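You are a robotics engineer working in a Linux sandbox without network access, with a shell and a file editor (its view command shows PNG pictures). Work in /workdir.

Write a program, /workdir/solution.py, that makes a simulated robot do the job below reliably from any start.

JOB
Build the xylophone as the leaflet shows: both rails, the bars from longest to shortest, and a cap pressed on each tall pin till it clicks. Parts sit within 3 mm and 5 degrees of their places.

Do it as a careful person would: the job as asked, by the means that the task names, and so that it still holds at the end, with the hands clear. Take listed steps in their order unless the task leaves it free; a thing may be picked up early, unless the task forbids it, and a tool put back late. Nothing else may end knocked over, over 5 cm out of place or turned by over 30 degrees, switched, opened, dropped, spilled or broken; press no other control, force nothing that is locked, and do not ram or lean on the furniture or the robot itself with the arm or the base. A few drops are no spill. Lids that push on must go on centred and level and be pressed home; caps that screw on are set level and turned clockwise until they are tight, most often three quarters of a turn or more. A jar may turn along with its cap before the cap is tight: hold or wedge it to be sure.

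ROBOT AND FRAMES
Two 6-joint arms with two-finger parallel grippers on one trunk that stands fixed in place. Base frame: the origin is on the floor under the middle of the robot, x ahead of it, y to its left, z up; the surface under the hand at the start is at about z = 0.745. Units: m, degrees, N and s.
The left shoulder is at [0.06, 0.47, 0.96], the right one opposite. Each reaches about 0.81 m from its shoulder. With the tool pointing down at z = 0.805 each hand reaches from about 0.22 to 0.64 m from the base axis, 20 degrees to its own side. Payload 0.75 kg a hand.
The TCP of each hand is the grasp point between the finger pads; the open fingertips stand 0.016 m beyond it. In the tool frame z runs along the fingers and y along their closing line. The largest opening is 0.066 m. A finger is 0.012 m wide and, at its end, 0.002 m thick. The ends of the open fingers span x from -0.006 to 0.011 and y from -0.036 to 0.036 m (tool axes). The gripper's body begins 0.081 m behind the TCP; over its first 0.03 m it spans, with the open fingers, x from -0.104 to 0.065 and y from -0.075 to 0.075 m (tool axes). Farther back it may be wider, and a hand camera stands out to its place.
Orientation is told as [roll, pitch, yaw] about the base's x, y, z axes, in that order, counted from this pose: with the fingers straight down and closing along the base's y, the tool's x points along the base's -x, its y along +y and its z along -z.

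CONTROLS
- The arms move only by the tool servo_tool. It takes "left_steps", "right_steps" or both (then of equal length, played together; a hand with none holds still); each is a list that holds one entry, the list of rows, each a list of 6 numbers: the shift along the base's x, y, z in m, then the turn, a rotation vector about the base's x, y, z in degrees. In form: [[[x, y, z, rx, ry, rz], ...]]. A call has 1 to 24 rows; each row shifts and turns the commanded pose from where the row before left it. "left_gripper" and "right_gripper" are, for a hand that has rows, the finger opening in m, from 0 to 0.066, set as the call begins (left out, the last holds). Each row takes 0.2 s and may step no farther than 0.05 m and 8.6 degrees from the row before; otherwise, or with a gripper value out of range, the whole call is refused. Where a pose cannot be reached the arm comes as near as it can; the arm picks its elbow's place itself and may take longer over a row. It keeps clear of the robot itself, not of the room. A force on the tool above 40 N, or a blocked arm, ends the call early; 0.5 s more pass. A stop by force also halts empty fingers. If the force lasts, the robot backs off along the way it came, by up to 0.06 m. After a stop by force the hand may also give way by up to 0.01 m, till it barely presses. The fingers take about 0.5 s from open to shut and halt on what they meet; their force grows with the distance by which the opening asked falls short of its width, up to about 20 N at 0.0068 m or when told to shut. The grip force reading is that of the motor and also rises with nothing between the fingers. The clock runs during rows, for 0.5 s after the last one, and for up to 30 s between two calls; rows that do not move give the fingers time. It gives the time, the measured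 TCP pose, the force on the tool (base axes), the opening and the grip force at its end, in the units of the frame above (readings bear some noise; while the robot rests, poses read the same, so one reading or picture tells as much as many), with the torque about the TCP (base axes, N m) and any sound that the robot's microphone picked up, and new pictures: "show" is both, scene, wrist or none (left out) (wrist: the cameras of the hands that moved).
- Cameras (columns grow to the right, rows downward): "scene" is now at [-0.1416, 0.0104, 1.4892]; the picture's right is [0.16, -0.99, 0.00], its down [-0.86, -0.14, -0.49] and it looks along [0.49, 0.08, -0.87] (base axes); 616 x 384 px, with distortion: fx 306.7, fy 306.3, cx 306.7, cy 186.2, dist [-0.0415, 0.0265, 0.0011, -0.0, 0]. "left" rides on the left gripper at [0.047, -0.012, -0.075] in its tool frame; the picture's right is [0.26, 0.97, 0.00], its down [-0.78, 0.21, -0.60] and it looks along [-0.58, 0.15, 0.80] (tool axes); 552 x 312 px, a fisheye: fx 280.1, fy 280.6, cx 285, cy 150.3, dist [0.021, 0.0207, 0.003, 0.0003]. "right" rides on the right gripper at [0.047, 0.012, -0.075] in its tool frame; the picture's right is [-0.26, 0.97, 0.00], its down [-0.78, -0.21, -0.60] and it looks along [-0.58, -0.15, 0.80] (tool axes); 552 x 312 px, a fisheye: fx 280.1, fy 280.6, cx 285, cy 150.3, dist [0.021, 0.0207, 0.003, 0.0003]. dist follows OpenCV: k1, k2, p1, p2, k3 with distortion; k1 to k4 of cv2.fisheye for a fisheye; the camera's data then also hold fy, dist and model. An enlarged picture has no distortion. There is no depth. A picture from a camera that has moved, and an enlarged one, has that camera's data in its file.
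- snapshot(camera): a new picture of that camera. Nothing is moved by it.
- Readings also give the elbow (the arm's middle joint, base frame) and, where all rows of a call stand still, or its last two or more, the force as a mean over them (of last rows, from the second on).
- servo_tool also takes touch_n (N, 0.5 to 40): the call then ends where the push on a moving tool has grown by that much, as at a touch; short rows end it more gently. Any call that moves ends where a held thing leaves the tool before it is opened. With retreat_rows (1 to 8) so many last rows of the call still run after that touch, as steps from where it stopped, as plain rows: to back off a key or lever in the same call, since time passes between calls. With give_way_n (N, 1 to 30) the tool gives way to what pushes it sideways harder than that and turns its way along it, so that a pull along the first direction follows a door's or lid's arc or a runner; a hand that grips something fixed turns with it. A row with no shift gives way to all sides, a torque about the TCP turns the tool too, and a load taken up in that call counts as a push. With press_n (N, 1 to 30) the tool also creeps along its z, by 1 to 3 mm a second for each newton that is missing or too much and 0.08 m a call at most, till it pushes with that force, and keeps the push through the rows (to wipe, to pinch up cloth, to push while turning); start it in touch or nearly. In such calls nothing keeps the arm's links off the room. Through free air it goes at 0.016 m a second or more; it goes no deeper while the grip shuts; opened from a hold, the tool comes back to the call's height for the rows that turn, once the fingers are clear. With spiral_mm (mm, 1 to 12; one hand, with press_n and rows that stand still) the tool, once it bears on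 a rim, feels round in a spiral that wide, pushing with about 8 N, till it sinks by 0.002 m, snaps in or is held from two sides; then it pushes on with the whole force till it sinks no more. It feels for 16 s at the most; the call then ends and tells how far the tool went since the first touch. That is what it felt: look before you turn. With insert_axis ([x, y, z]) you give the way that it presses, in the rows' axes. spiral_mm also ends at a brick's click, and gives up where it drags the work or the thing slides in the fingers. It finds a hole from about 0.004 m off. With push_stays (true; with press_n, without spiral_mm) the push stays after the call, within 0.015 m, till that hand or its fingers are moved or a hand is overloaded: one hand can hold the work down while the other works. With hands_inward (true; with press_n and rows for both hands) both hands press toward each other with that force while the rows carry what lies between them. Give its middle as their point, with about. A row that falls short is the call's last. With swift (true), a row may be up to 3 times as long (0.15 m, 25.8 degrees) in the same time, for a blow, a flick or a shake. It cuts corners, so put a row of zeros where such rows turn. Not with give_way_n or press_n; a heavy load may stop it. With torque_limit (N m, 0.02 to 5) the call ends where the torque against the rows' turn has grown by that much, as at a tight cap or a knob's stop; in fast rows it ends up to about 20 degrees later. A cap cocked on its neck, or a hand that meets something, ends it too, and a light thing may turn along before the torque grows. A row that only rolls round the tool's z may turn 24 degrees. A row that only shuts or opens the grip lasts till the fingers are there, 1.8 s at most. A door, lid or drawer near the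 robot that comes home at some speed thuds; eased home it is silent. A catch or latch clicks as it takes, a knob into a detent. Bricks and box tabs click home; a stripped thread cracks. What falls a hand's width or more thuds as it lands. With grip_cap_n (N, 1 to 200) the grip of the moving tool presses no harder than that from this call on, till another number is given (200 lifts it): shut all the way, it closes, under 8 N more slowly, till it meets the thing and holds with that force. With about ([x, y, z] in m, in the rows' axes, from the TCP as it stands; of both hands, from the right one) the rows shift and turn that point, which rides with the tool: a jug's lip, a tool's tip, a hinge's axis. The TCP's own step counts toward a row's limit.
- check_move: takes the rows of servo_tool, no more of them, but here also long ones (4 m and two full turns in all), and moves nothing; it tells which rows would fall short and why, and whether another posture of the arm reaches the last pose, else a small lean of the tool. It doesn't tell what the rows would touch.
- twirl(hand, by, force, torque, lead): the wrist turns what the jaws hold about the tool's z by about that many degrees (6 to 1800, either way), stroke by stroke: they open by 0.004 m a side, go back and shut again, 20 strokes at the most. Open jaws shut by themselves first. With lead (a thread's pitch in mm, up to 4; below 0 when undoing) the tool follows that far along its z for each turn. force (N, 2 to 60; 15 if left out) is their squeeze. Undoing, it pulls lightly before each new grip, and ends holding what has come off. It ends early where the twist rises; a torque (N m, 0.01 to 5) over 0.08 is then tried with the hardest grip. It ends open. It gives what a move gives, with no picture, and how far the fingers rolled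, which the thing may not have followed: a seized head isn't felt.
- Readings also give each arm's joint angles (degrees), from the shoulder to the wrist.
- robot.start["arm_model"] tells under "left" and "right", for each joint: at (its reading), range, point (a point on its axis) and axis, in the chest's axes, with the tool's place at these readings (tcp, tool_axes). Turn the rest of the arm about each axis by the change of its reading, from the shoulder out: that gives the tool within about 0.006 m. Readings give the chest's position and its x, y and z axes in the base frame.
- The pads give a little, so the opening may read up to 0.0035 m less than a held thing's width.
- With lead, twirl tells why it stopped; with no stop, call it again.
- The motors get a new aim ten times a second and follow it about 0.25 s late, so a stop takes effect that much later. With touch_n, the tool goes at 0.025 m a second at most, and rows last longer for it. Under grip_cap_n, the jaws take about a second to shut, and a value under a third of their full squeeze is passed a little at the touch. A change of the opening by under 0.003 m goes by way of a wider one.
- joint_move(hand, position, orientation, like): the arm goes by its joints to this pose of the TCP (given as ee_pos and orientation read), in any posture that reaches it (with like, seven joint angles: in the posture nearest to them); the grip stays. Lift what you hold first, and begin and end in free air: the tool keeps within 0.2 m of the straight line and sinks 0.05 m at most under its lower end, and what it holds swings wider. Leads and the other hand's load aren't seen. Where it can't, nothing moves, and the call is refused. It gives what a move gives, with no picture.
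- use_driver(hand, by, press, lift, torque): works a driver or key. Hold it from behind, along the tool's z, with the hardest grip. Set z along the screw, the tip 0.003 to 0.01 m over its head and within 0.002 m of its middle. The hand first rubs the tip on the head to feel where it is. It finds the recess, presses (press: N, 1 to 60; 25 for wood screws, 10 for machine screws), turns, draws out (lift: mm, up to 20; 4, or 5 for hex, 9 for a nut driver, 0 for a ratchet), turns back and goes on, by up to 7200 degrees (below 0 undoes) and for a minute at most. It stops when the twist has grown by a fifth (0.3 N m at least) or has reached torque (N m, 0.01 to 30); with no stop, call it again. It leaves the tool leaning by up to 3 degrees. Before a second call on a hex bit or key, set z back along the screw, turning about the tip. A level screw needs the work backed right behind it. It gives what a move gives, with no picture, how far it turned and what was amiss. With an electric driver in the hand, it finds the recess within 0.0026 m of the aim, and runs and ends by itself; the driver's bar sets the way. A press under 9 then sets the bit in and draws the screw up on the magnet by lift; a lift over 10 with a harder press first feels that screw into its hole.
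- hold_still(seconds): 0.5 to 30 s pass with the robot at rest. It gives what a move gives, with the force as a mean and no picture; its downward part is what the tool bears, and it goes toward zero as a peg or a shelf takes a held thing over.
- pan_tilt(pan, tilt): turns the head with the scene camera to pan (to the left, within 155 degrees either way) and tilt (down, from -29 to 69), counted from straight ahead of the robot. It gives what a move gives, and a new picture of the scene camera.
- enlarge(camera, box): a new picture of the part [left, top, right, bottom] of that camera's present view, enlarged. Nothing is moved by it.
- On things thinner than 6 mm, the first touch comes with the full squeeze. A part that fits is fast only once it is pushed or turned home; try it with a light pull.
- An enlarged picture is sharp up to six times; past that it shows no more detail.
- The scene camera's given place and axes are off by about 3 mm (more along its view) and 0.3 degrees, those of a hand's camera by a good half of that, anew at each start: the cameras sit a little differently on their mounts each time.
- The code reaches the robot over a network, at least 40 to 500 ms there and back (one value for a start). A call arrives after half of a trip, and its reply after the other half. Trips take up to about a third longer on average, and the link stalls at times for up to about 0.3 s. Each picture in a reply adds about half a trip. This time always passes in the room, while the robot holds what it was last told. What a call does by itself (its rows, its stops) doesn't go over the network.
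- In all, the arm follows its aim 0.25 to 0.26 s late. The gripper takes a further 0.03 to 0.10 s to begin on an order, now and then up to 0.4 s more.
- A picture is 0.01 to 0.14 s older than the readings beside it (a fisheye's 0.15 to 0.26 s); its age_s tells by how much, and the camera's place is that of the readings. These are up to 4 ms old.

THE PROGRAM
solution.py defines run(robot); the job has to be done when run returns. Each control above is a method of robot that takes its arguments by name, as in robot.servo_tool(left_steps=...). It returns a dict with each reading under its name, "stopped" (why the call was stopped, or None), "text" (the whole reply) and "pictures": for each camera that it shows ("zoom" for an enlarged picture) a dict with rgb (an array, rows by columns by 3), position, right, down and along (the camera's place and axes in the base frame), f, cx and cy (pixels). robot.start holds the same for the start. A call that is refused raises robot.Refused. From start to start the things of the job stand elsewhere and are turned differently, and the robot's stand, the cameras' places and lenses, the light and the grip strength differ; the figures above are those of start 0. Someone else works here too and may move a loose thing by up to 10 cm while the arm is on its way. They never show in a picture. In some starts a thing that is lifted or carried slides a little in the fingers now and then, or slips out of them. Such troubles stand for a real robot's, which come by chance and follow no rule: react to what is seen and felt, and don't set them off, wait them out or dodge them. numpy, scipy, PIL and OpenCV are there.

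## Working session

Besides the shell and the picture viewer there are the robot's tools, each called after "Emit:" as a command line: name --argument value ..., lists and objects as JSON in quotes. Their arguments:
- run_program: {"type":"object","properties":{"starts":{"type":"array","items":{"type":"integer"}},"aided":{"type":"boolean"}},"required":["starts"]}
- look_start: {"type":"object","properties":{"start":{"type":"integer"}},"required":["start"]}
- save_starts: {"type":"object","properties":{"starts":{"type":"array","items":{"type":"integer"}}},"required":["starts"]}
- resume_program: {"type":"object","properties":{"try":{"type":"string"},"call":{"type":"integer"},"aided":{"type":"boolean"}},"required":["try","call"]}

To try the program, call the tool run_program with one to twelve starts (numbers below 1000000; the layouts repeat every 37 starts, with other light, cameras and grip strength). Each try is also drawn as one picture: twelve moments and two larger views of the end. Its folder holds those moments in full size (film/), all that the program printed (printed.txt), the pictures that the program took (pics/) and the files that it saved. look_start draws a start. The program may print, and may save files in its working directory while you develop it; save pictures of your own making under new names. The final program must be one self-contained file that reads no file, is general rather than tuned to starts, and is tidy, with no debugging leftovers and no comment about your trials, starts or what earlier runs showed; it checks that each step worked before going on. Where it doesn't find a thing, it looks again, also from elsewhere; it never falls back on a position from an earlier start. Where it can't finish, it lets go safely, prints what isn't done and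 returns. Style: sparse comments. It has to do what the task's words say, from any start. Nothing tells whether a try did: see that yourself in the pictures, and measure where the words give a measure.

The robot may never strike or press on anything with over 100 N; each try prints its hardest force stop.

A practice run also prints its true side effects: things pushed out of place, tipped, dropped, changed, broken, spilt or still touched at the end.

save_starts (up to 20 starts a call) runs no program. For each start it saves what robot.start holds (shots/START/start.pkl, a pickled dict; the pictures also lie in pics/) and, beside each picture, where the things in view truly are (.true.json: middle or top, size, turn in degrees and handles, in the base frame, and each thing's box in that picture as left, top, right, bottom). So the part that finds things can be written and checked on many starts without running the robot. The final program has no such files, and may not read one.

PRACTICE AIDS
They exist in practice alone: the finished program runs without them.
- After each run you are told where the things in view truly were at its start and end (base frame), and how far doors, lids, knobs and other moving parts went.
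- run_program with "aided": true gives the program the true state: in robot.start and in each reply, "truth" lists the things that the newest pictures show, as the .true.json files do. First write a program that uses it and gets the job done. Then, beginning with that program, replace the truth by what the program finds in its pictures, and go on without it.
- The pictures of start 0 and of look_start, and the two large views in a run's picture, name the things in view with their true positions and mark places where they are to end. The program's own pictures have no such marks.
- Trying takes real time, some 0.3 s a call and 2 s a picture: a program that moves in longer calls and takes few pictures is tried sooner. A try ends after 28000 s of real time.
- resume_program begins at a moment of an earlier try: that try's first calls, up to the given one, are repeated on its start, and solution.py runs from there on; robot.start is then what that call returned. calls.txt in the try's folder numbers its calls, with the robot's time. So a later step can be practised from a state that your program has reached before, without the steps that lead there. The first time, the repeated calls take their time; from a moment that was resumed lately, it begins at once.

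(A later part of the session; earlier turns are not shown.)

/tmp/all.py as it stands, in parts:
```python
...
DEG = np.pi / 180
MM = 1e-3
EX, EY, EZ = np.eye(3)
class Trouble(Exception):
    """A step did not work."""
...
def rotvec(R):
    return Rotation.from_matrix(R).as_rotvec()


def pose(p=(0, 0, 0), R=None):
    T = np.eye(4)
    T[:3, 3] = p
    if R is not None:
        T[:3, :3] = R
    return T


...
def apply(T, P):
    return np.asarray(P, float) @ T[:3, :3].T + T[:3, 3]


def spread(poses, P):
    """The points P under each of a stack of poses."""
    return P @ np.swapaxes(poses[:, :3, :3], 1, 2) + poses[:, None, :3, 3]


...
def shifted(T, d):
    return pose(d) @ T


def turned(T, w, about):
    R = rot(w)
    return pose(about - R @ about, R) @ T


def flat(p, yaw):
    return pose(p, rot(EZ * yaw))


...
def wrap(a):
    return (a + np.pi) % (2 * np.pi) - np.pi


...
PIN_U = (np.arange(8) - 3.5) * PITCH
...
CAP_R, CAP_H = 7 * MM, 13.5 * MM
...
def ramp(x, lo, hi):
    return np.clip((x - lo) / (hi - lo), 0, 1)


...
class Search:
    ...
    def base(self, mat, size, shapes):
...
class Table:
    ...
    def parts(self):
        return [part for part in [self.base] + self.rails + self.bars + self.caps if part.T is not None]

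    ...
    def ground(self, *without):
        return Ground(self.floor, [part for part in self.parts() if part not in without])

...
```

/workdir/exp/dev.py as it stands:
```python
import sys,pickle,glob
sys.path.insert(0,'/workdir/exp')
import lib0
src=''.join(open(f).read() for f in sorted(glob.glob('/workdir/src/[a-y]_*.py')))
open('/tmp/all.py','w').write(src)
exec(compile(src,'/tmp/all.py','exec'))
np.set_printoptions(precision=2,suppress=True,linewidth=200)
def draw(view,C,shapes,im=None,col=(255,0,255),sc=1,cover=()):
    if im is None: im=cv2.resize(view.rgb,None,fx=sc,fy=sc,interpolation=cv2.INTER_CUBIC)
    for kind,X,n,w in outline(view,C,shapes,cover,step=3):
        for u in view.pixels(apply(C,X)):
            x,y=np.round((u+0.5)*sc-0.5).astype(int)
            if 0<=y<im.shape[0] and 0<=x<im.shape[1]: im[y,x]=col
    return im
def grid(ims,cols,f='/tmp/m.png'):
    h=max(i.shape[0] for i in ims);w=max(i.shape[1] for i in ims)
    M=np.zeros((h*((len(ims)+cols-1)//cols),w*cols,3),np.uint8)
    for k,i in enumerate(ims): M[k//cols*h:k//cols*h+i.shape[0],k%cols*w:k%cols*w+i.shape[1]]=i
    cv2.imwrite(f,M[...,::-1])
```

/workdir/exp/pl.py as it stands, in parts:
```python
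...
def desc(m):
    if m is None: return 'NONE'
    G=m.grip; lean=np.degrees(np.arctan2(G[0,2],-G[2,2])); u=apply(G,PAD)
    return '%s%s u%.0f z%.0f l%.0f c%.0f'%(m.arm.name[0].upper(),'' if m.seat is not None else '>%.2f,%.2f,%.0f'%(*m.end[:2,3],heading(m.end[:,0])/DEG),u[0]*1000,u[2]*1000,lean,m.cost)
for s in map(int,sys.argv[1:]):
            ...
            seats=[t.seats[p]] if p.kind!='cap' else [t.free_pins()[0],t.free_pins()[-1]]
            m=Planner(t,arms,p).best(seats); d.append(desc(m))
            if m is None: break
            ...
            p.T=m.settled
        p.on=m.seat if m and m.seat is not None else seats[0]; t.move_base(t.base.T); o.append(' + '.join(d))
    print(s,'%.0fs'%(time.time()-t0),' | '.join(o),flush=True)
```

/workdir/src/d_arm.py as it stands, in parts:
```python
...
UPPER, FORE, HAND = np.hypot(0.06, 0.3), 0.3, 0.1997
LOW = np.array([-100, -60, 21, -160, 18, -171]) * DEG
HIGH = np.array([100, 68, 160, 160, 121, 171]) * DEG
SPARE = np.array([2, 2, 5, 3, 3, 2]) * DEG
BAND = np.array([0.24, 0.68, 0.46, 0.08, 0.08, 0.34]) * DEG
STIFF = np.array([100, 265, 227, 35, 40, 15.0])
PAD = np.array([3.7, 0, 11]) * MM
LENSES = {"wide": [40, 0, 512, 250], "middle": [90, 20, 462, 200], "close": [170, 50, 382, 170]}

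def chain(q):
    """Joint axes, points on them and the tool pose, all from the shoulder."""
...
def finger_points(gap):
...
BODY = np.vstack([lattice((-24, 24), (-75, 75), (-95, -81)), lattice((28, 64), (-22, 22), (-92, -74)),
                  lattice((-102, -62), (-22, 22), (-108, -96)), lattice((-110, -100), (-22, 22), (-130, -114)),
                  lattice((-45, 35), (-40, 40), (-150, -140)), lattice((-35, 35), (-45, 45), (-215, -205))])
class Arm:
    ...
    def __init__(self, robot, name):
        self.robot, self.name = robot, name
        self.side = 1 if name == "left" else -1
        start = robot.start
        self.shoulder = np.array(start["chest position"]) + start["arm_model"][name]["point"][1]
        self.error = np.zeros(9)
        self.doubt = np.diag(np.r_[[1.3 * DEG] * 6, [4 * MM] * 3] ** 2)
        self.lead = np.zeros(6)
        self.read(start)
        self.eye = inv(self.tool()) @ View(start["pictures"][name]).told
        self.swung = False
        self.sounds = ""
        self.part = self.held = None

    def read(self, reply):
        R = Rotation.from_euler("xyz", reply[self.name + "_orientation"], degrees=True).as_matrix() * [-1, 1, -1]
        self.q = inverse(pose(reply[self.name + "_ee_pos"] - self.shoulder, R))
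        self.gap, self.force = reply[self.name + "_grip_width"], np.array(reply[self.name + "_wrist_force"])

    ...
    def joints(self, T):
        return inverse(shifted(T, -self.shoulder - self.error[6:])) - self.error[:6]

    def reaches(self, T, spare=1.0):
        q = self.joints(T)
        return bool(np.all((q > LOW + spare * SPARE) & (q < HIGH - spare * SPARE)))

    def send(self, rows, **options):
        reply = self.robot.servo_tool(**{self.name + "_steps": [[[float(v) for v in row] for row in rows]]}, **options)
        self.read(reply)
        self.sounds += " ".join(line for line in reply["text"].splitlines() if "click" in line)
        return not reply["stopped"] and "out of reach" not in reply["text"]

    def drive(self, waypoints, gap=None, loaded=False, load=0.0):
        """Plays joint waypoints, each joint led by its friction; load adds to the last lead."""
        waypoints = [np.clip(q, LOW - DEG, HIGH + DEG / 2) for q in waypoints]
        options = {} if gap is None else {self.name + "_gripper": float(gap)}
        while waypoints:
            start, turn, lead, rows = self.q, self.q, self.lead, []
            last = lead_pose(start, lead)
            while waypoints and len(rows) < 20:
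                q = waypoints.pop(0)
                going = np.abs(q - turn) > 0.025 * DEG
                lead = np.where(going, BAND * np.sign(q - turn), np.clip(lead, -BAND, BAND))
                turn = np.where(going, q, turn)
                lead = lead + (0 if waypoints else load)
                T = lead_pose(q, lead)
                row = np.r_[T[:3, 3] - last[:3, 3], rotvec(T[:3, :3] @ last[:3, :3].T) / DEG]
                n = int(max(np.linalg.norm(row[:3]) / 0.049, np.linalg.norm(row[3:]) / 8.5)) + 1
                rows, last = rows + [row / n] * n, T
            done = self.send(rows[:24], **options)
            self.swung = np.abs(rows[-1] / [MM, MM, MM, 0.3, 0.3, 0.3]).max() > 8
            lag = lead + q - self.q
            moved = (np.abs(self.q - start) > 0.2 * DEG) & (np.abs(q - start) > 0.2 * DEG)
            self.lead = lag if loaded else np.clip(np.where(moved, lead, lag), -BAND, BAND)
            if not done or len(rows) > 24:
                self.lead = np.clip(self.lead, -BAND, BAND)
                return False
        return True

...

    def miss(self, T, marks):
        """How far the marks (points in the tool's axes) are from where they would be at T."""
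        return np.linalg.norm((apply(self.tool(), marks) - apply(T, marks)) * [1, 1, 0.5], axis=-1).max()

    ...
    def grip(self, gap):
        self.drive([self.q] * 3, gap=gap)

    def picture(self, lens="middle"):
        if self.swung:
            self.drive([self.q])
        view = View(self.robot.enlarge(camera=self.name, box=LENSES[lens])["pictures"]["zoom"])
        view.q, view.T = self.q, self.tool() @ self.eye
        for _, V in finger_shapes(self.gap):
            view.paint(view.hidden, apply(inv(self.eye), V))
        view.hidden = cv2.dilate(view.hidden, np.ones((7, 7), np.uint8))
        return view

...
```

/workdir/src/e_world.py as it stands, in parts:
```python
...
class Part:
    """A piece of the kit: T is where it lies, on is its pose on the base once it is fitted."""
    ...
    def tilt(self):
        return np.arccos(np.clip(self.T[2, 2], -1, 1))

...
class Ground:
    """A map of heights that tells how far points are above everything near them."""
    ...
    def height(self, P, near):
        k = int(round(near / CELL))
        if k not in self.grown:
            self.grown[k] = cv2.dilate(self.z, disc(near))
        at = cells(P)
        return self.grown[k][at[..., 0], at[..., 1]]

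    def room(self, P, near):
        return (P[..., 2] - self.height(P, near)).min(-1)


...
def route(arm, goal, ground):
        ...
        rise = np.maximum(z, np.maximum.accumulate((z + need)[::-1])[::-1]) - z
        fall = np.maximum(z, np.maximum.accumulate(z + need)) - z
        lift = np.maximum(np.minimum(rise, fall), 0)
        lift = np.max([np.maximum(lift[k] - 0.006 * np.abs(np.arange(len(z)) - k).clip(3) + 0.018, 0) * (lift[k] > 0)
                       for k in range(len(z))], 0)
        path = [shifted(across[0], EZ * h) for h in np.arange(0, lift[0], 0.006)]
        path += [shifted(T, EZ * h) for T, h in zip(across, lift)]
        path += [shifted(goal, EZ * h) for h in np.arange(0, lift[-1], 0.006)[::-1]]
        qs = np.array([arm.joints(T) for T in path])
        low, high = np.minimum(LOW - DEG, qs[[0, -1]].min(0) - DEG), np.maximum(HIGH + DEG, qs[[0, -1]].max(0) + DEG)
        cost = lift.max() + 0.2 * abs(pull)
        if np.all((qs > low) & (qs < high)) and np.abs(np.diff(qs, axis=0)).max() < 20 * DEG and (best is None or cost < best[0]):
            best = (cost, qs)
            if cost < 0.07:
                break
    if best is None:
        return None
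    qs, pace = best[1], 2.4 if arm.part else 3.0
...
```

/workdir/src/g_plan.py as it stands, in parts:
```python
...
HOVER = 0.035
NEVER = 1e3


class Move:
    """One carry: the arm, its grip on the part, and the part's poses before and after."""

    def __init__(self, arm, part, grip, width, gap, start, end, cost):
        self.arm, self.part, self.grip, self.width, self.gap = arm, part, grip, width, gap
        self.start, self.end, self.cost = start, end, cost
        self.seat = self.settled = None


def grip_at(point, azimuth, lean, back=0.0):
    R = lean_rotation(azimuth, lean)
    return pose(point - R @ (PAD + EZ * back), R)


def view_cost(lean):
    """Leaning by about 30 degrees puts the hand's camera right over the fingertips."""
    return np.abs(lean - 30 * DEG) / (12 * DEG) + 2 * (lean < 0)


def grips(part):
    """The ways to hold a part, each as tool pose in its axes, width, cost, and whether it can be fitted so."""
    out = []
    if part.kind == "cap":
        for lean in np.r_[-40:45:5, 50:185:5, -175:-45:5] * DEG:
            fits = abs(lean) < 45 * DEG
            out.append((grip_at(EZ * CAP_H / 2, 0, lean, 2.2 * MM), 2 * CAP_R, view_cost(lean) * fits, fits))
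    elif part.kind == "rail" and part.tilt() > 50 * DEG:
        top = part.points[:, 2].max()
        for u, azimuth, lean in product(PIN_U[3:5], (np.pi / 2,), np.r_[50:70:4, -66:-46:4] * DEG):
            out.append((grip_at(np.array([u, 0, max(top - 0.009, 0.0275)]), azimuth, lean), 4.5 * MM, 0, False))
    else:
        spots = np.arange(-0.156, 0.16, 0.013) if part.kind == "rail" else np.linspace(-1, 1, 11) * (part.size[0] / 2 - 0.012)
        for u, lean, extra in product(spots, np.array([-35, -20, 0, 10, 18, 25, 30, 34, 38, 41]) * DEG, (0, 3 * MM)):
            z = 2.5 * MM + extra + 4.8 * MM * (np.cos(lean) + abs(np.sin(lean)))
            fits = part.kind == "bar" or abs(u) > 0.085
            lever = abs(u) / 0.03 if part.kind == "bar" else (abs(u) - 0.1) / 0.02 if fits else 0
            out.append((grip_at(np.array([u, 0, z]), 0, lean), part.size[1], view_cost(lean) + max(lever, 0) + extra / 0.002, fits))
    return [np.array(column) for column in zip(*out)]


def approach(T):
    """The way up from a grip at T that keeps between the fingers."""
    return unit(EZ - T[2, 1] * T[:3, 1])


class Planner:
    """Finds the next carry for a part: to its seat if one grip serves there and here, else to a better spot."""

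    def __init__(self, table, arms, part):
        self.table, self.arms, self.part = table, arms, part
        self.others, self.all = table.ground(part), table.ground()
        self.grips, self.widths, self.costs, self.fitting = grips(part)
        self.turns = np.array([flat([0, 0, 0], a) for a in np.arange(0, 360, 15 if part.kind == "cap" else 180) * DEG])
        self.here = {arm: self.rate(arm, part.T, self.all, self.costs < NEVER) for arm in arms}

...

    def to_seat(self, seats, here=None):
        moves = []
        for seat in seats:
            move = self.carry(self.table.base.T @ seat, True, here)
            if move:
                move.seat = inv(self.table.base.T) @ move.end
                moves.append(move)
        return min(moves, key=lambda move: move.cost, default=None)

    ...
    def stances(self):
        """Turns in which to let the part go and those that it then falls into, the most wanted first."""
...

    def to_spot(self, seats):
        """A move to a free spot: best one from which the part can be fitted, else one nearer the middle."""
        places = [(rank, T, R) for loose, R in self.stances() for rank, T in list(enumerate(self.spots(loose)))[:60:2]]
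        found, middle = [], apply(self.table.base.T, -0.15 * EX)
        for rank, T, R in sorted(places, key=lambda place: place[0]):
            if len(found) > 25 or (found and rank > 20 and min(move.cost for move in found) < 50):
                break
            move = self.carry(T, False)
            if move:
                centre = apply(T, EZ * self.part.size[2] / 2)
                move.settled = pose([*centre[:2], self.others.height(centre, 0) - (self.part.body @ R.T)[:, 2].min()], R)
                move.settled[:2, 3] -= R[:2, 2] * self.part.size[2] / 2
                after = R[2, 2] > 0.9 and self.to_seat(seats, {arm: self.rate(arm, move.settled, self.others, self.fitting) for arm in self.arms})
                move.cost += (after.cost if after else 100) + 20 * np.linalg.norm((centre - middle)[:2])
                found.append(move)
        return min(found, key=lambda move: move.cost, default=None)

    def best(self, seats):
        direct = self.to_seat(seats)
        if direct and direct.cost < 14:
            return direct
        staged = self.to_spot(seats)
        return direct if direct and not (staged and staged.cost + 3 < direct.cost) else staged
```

```bash
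cd /workdir && python3 - <<'E'
p='/workdir/src/d_arm.py'; s=open(p).read()
s=s.replace("""LOW = np.array([-100, -60, 21, -160, 18, -171]) * DEG
HIGH = np.array([100, 68, 160, 160, 121, 171]) * DEG
SPARE = np.array([2, 2, 5, 3, 3, 2]) * DEG""","""LOW = np.array([-100, -60, 17, -160, 12, -174.5]) * DEG
HIGH = np.array([100, 70.3, 160, 160, 124, 174.5]) * DEG
SPARE = np.array([2, 0.8, 4, 3, 4, 2]) * DEG""")
s=s.replace("np.clip(q, LOW - DEG, HIGH + DEG / 2)","np.clip(q, LOW, HIGH)")
s=s.replace("BAND = np.array([0.24, 0.68, 0.46, 0.08, 0.08, 0.34]) * DEG","BAND = np.array([0.25, 0.68, 0.38, 0.12, 0.15, 0.32]) * DEG")
a=s.index("    def reaches(self"); b=s.index("    def send(self")
s=s[:a]+s[b:]
s=s.replace('''        self.sounds += " ".join(line for line in reply["text"].splitlines() if "click" in line)
''','''        self.clicked |= "click" in reply["text"]
        if reply["stopped"] or "click" in reply["text"] or "thud" in reply["text"] or "out of reach" in reply["text"]: say("   !!", reply["stopped"], [l for l in reply["text"].splitlines() if any(k in l for k in ("click", "thud", "out of reach", "sound"))])  #DBG
        if self.part and self.gap < self.width - max(0.0035, 0.3 * self.width):
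            self.part = None
            raise Trouble("the part slipped out of the fingers")
''')
s=s.replace('''        self.swung = False
        self.sounds = ""
        self.part = self.held = None''','''        self.swung = self.clicked = False
        self.part = self.held = self.width = None''')
s=s.replace('''    def miss(self, T, marks):''','''    def bearing(self, force):
        """The lead of the joints that makes the fingertips push down with that force."""
        axes, points, T = chain(self.q)
        return np.cross(axes, apply(T, PAD) - points) @ (-force * EZ) / STIFF

    def miss(self, T, marks):''')
s=s.replace('''    def picture(self, lens="middle"):''','''    def picture(self, lens):''')
s=s.replace('''LENSES = {"wide": [40, 0, 512, 250], "middle": [90, 20, 462, 200], "close": [170, 50, 382, 170]}''','''LENSES = {"wide": [30, 0, 522, 250], "middle": [90, 20, 462, 200], "close": [170, 50, 382, 170]}''')
open(p,'w').write(s)
p='/workdir/src/e_world.py'; s=open(p).read()
s=s.replace("np.minimum(LOW - DEG, qs[[0, -1]].min(0) - DEG), np.maximum(HIGH + DEG, qs[[0, -1]].max(0) + DEG)","np.minimum(LOW, qs[[0, -1]].min(0) - DEG), np.maximum(HIGH, qs[[0, -1]].max(0) + DEG / 2)")
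s=s.replace("        qs = np.array([arm.joints(T) for T in path])","        qs = arm.joints(np.array(path))")
open(p,'w').write(s)

p='/workdir/src/g_plan.py'; s=open(p).read()
a=s.index("class Move:"); b=s.index("def grip_at(")
s=s[:a]+'''class Move:
    """One carry: the arm, its grip on the part, and the part's poses before and after."""

    def __init__(self, arm, part, grip, gap, start, end, cost):
        self.arm, self.part, self.grip, self.gap = arm, part, grip, gap
        self.start, self.end, self.cost = start, end, cost
        self.seat = self.settled = None


'''+s[b:]
s=s.replace("NEVER = 1e3\n",'''NEVER = 1e3
# Tool poses in the part's axes before and after the fingers have squared it up, its width, and the room it needs.
GRIP = np.dtype([("open", float, (4, 4)), ("shut", float, (4, 4)), ("width", float), ("span", float), ("cost", float), ("fits", bool)])
''')
a=s.index("def grips(part):"); b=s.index("def approach(T):")
s=s[:a]+'''def grips(part, skewed):
    """The ways to hold a part; skewed ones serve only to fetch it from an awkward place."""
    out = []
    if part.kind == "cap":
        for lean in np.r_[-42:45:3, 51:310:3] * DEG:
            G, fits = grip_at(EZ * CAP_H / 2, 0, lean, 2.2 * MM), lean < 45 * DEG
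            out.append((G, G, 2 * CAP_R, 2 * CAP_R, view_cost(lean if fits else np.pi / 2 - abs(wrap(lean))) * fits, fits))
    elif part.kind == "rail" and part.tilt() > 50 * DEG:
        z = max(part.points[:, 2].max() - 0.009, 0.0275)
        for u, lean in product(PIN_U[3:5], np.r_[50:70:4, -66:-46:4] * DEG):
            G = grip_at(np.array([u, 0, z]), np.pi / 2, lean)
            out.append((G, G, 4.5 * MM, 4.5 * MM, 0, False))
    else:
        rail, width = part.kind == "rail", part.size[1]
        spots = np.arange(-0.156, 0.16, 0.013) if rail else np.linspace(-1, 1, 11) * (part.size[0] / 2 - 0.012 - 0.008 * skewed)
        leans = [-35, 10, 28, 34, 39] if skewed else [-35, -20, 0, 10, 18, 25, 30, 34, 38, 41]
        skews = product((0, -12, 12, -24, 24, -34, 34), (0, -8, 8)) if skewed else [(0, 0)]
        for (twist, roll), u, lean, extra in product(skews, spots, np.array(leans) * DEG, (0, 2.5 * MM, 4.5 * MM)):
            tip = np.array([u, 0, 2.5 * MM + extra])
            G = grip_at(tip + EZ * 4.8 * MM * (np.cos(lean) + abs(np.sin(lean))), 0, lean)
            fits = not skewed and (not rail or abs(u) > 0.085)
            lever = abs(u) / 0.03 if not rail else max(abs(u) - 0.1, 0) / 0.02
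            span = (width + 0.022 * abs(np.sin(twist * DEG))) / np.cos(twist * DEG)
            cost = view_cost(lean) + lever + extra / 0.002 + abs(twist) / 4 + abs(roll) / 3
            out.append((turned(turned(G, EZ * twist * DEG, tip), EX * roll * DEG, tip), G, width, span, cost, fits))
    return np.array(out, GRIP)


'''+s[b:]
a=s.index("    def __init__(self, table, arms, part):"); b=s.index("    def to_seat(")
s=s[:a]+'''    def __init__(self, table, arms, part, skewed=False, later=()):
        self.table, self.arms, self.part = table, arms, part
        self.others = Ground(table.floor, [other for other in table.parts() if other is not part] + list(later))
        self.grips = grips(part, skewed)
        self.turns = np.array([flat([0, 0, 0], a) for a in np.arange(0, 360, 10 if part.kind == "cap" else 180) * DEG])
        self.here = self.picks(part.T, self.grips, Ground(self.others.z, [part]))

    def rate(self, arm, T, grips, state, ground):
        """For each grip, with the part at T: the cost, the part's pose among its equal ones, and the opening."""
        equal = T @ self.turns
        poses = equal[:, None] @ grips[state]
        cost = np.zeros(poses.shape[:2])
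        for lift in (0, HOVER):
            q = arm.joints(shifted(poses, EZ * lift))
            slack = np.minimum(q - LOW, HIGH - q) - SPARE
            cost += (ramp(slack, 7 * DEG, 0) ** 2).sum(-1) * 1.5 + NEVER * (slack.min(-1) < 0)
        if self.part.kind == "cap":
            cost += NEVER * (np.abs(poses[..., 2, 1]) > 0.1) + (poses[..., 2, 0] < 0) * 0.5
        good = (cost < NEVER) & (poses[..., 2, 2] < -0.6)
        gaps = np.broadcast_to(grips["span" if state == "open" else "width"], cost.shape) + 0.005
        fingers = finger_points(0)
        apart = np.sign(fingers[:, 1:2].reshape(2, -1).mean(1)).repeat(len(fingers) // 2)[:, None] * EY / 2
        body = ground.room(spread(poses[good], BODY), 0.006)
        tight, wide = (self.others.room(spread(poses[good], fingers + apart * (gaps[good] + extra)[:, None, None]), 0.002)
                       for extra in (0, 0.007))
        cost[good] += NEVER * ((body < 0.003) | (tight < 0.5 * MM)) + 3 * ramp(body, 0.012, 0.003) + 2 * (wide < 0.5 * MM)
        cost[~good] = NEVER
        gaps[good] += 0.007 * (wide >= 0.5 * MM)
        best, each = cost.argmin(0), np.arange(len(grips))
        return cost[best, each], equal[best], gaps[best, each]

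    def picks(self, T, grips, ground):
        """For each arm the cheapest grips on the part at T, with their costs, poses and openings."""
        out = {}
        for arm in self.arms:
            cost, starts, gaps = self.rate(arm, T, grips, "open", ground)
            cost = cost + grips["cost"]
            keep = [k for k in np.argsort(cost)[:150] if cost[k] < NEVER]
            if keep:
                out[arm] = grips[keep], cost[keep], starts[keep], gaps[keep]
        return out

    def carry(self, T, picks, fit):
        """The cheapest move that leaves the part at T."""
        moves = []
        for arm, (grips, cost, starts, gaps) in picks.items():
            there, ends, _ = self.rate(arm, T, grips, "shut", self.others)
            total = cost + there + NEVER * (fit & ~grips["fits"])
            k = total.argmin()
            moves.append(Move(arm, self.part, grips[k], gaps[k], starts[k], ends[k], total[k]))
        return min((move for move in moves if move.cost < NEVER), key=lambda move: move.cost, default=None)

'''+s[b:]
s=s.replace("def to_seat(self, seats, here=None):","def to_seat(self, seats, picks):").replace("self.carry(self.table.base.T @ seat, True, here)","self.carry(self.table.base.T @ seat, picks, True)")
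a=s.index("    def to_spot(")
s=s[:a]+'''    def to_spot(self, seats):
        """A move to a free spot: best one from which the part can be fitted, else one that turns it or brings it in."""
        part, found, middle = self.part, [], apply(self.table.base.T, -0.15 * EX)
        upright = Part(part.kind, part.name, part.shapes, part.size, pose())
        square = grips(upright, False)
        places = [(rank, T, R) for loose, R in self.stances() for rank, T in list(enumerate(self.spots(loose)))[:90:3]]
        for rank, T, R in sorted(places, key=lambda place: place[0]):
            if not self.here or len(found) > 40 or (rank > 8 and any(move.cost < 50 for move in found)):
                break
            move = self.carry(T, self.here, False)
            if not move:
                continue
            centre = apply(T, EZ * part.size[2] / 2)
            move.settled = pose([*centre[:2] - R[:2, 2] * part.size[2] / 2, self.others.height(centre, 0) - (part.body @ R.T)[:, 2].min()], R)
            after = R[2, 2] > 0.9 and self.to_seat(seats, self.picks(move.settled, square, self.others))
            far, was = (np.linalg.norm((p - middle)[:2]) for p in (centre, part.middle()))
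            move.cost += (after.cost if after else 100) + 20 * far
            if after or far < was - 0.05 or R[2, 2] > part.T[2, 2] + 0.05:
                found.append(move)
        return min(found, key=lambda move: move.cost, default=None)


def plan(table, arms, part, seats, park=False):
    """The next move for a part, to one of the seats unless it is only to be parked."""
    planner = Planner(table, arms, part)
    direct = None if park else planner.to_seat(seats, planner.here)
    if direct and direct.cost < 9:
        return direct
    staged = planner.to_spot(seats)
    if direct and not (staged and staged.cost + 3 < direct.cost):
        return direct
    if not staged and part.kind == "cap" and part.tilt() > 0.1:
        part.T = pose(part.middle() - EZ * CAP_H / 2)
        return Planner(table, arms, part).to_spot(seats)
    return staged or (None if part.kind == "cap" else Planner(table, arms, part, skewed=True).to_spot(seats))
'''
s=s.replace("view_cost(lean if fits else np.pi / 2 - abs(wrap(lean))) * fits","view_cost(lean) * fits")
open(p,'w').write(s)
p='/workdir/exp/pl.py'; s=open(p).read()
s=s.replace("m=Planner(t,arms,p).best(seats)","m=plan(t,arms,p,seats)").replace("G=m.grip;","G=m.grip['shut']; sk=rotvec(m.grip['open'][:3,:3]@G[:3,:3].T)/DEG;").replace("lean,m.cost)","lean,m.cost)+(' skew%.0f,%.0f'%(sk[2],sk[0]) if abs(sk).max()>1 else '')")
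s=s.replace("'%s%s u%.0f z%.0f l%.0f c%.0f'%","'%s%s u%.0f z%.0f l%.0f c%.0f'%").replace("o.append(' + '.join(d))","o.append(' + '.join(d) if len(d)>1 or m is None or m.cost>2.5 or p.kind=='rail' else d[0][0])")
open(p,'w').write(s)
E
(python3 exp/pl.py 0 1 2 3 4 5 6 7 8 9 > /tmp/a.txt 2>&1 &) ; python3 exp/pl.py 10 11 12 13 14 15 16 17 18 19; sleep 20; cat /tmp/a.txt
```

```text
10 29s L u-91 z9 l30 c0 | L u-91 z9 l30 c0 | L | L | L | L | R | R | R | R | L | L | R | R | R | R | L | L
11 38s R u-91 z9 l30 c0 | L u-91 z9 l30 c0 | L>0.41,-0.02,-120 u0 z9 l34 c6 skew12,8 + L u0 z9 l30 c0 | L | L | L | R | R | R | R | L | L | L | R | R | R | R | R
12 4s L u-91 z9 l30 c0 | L u-91 z9 l30 c0 | L | L | L | L | R | R | R | R | L | L | L | L | R
13 5s L u-91 z9 l30 c0 | L u-91 z9 l30 c0 | L | L | L | L | R | R | R | R | L | L | L | L | R
14 4s R u-91 z9 l30 c0 | L u-91 z9 l30 c0 | L | L | L | L | R | R | R | R | L | L | L | L | R
15 3s R u-91 z9 l30 c0 | L u-91 z9 l30 c0 | L | L | L | L u-65 z9 l38 c3 | R | R | R | R | NONE | L | L | L u1 z9 l-24 c8 | R
16 7s R u-91 z9 l30 c0 | L u-91 z9 l30 c0 | L | L | L | L | R | R>0.38,0.00,75 u0 z9 l28 c3 skew-0,8 + R u0 z9 l30 c0 | R | R | L | L | L | L | L
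17 19s R u-91 z9 l30 c0 | L u-91 z9 l30 c0 | L | L | L u-41 z9 l38 c5 | L | R | R | R | R | R | R | L | R | L | R | NONE | L u1 z9 l-24 c8
18 3s R u-91 z9 l30 c0 | L u-91 z9 l30 c0 | L | L | L | L | R | R | R | R | L | L | L | L | R
19 3s R u-91 z9 l30 c0 | L u-91 z9 l30 c0 | L | L | L | L | R | R | R | R | L | L | L | L | R
0 36s R u-91 z9 l30 c0 | L u-91 z9 l30 c0 | L | L | L | L | R | R | R>0.38,-0.02,90 u-9 z9 l34 c5 skew0,8 + R u0 z9 l30 c0 | R | R | L | R | R | L | L | L | L
1 30s L>0.46,0.13,-90 u-21 z28 l0 c1 + L u-91 z9 l30 c0 | L u91 z9 l30 c0 | L | L | L | L | R>0.43,0.13,45 u-24 z9 l30 c1 + L u0 z9 l30 c0 | L u-58 z14 l41 c8 | R u-54 z9 l41 c5 | R | R | L | L | R | R>0.41,0.13,50 u-1 z9 l30 c1 + L u-1 z9 l30 c0 | NONE | L | L
2 4s R u-91 z9 l30 c0 | L u-91 z9 l30 c0 | L | L | L | L | R | R | R | R | L | L | L | L | NONE
3 7s R>0.58,0.08,75 u-91 z9 l30 c7 + R u-156 z9 l38 c4 | L u-91 z9 l30 c0 | L | L | L | L | R | R u58 z9 l-20 c8 | R u54 z9 l-20 c8 | R | L | L | L | L | R
4 4s R u-91 z9 l30 c0 | L u-91 z9 l30 c0 | L | L | L | L | R | R | R | R | L | L | L | L | NONE
5 3s R u-91 z9 l30 c0 | L u-91 z9 l30 c0 | L | L | L | L | R | R | R | R | L | L | L | L | R
6 34s R u-91 z9 l30 c0 | L u-91 z9 l30 c0 | L | L | L | L | R | R | R>0.37,0.01,90 u-27 z9 l39 c8 skew-12,-8 + R u0 z9 l30 c0 | R>0.37,0.01,15 u0 z11 l28 c6 skew-0,8 + R u0 z9 l30 c0 | L | R | R | L | R | L | R | R
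```

```bash
cd /workdir; ls -la src exp runs; wc -l src/*
```

```text
exp:
total 116
drwxr-xr-x 2 agent agent  4096 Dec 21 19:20 .
drwxr-xr-x 8 agent agent  4096 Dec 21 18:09 ..
-rw-r--r-- 1 agent agent  1349 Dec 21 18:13 cal1.py
-rw-r--r-- 1 agent agent  3879 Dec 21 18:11 cal2.py
-rw-r--r-- 1 agent agent  2061 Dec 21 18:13 cal3.py
-rw-r--r-- 1 agent agent   966 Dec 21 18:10 dev.py
-rw-r--r-- 1 agent agent   372 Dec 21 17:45 e1.py
-rw-r--r-- 1 agent agent  1016 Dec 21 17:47 e2.py
-rw-r--r-- 1 agent agent   887 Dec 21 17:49 e3.py
-rw-r--r-- 1 agent agent  1088 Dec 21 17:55 e4.py
-rw-r--r-- 1 agent agent  1626 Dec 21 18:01 e5.py
-rw-r--r-- 1 agent agent  1562 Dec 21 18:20 e6.py
-rw-r--r-- 1 agent agent  1573 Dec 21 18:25 e7.py
-rw-r--r-- 1 agent agent   707 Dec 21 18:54 e8.py
-rw-r--r-- 1 agent agent  1302 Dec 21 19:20 e9.py
-rw-r--r-- 1 agent agent  1091 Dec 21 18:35 fing.py
-rw-r--r-- 1 agent agent  2770 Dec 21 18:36 fing2.py
-rw-r--r-- 1 agent agent 10002 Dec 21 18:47 job0.py
-rw-r--r-- 1 agent agent  4059 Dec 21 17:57 lib0.py
-rw-r--r-- 1 agent agent  1119 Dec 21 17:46 ortho.py
-rw-r--r-- 1 agent agent  2197 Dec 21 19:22 pl.py
-rw-r--r-- 1 agent agent   613 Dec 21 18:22 s6.py
-rw-r--r-- 1 agent agent   519 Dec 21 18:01 show.py
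-rw-r--r-- 1 agent agent  1838 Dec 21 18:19 stiff.py
-rw-r--r-- 1 agent agent  1502 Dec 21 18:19 stiff2.py
-rw-r--r-- 1 agent agent  1501 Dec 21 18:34 stiff3.py
-rw-r--r-- 1 agent agent  2190 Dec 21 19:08 sv.py

runs:
total 116
drwxr-xr-x 29 agent agent 4096 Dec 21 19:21 .
drwxr-xr-x  8 agent agent 4096 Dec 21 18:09 ..
drwxr-xr-x  3 agent agent 4096 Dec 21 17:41 002_start1
drwxr-xr-x  4 agent agent 4096 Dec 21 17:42 003_start0
drwxr-xr-x  4 agent agent 4096 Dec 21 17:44 004_start1
drwxr-xr-x  4 agent agent 4096 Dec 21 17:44 004_start2
drwxr-xr-x  4 agent agent 4096 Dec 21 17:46 005_start0
drwxr-xr-x  4 agent agent 4096 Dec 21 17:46 005_start1
drwxr-xr-x  4 agent agent 4096 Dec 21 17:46 005_start10
drwxr-xr-x  4 agent agent 4096 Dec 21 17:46 005_start11
drwxr-xr-x  4 agent agent 4096 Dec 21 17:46 005_start17
drwxr-xr-x  4 agent agent 4096 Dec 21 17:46 005_start6
drwxr-xr-x  4 agent agent 4096 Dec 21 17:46 005_start7
drwxr-xr-x  4 agent agent 4096 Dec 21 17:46 005_start9
drwxr-xr-x  4 agent agent 4096 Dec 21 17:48 006_start0
drwxr-xr-x  4 agent agent 4096 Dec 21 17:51 007_start0
drwxr-xr-x  4 agent agent 4096 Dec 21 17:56 008_start0
drwxr-xr-x  4 agent agent 4096 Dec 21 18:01 009_start0
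drwxr-xr-x  4 agent agent 4096 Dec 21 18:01 009_start4
drwxr-xr-x  4 agent agent 4096 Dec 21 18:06 010_start0
drwxr-xr-x  4 agent agent 4096 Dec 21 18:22 011_start0
drwxr-xr-x  4 agent agent 4096 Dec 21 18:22 011_start37
drwxr-xr-x  4 agent agent 4096 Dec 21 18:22 011_start74
drwxr-xr-x  4 agent agent 4096 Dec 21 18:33 012_start0
drwxr-xr-x  4 agent agent 4096 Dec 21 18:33 012_start5
drwxr-xr-x  4 agent agent 4096 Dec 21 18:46 013_start0
drwxr-xr-x  4 agent agent 4096 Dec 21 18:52 014_start0
drwxr-xr-x  4 agent agent 4096 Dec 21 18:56 015_start0
drwxr-xr-x  4 agent agent 4096 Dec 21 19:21 016_start0

src:
total 76
drwxr-xr-x 2 agent agent  4096 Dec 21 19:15 .
drwxr-xr-x 8 agent agent  4096 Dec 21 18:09 ..
-rw-r--r-- 1 agent agent  1556 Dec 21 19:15 a_geom.py
-rw-r--r-- 1 agent agent  3130 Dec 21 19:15 b_parts.py
-rw-r--r-- 1 agent agent  9882 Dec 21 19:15 c_vision.py
-rw-r--r-- 1 agent agent 10384 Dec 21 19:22 d_arm.py
-rw-r--r-- 1 agent agent  5818 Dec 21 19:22 e_world.py
-rw-r--r-- 1 agent agent 16137 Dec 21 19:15 f_survey.py
-rw-r--r-- 1 agent agent 10186 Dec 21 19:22 g_plan.py
   81 src/a_geom.py
   88 src/b_parts.py
  216 src/c_vision.py
  209 src/d_arm.py
  140 src/e_world.py
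  305 src/f_survey.py
  184 src/g_plan.py
 1223 total
```

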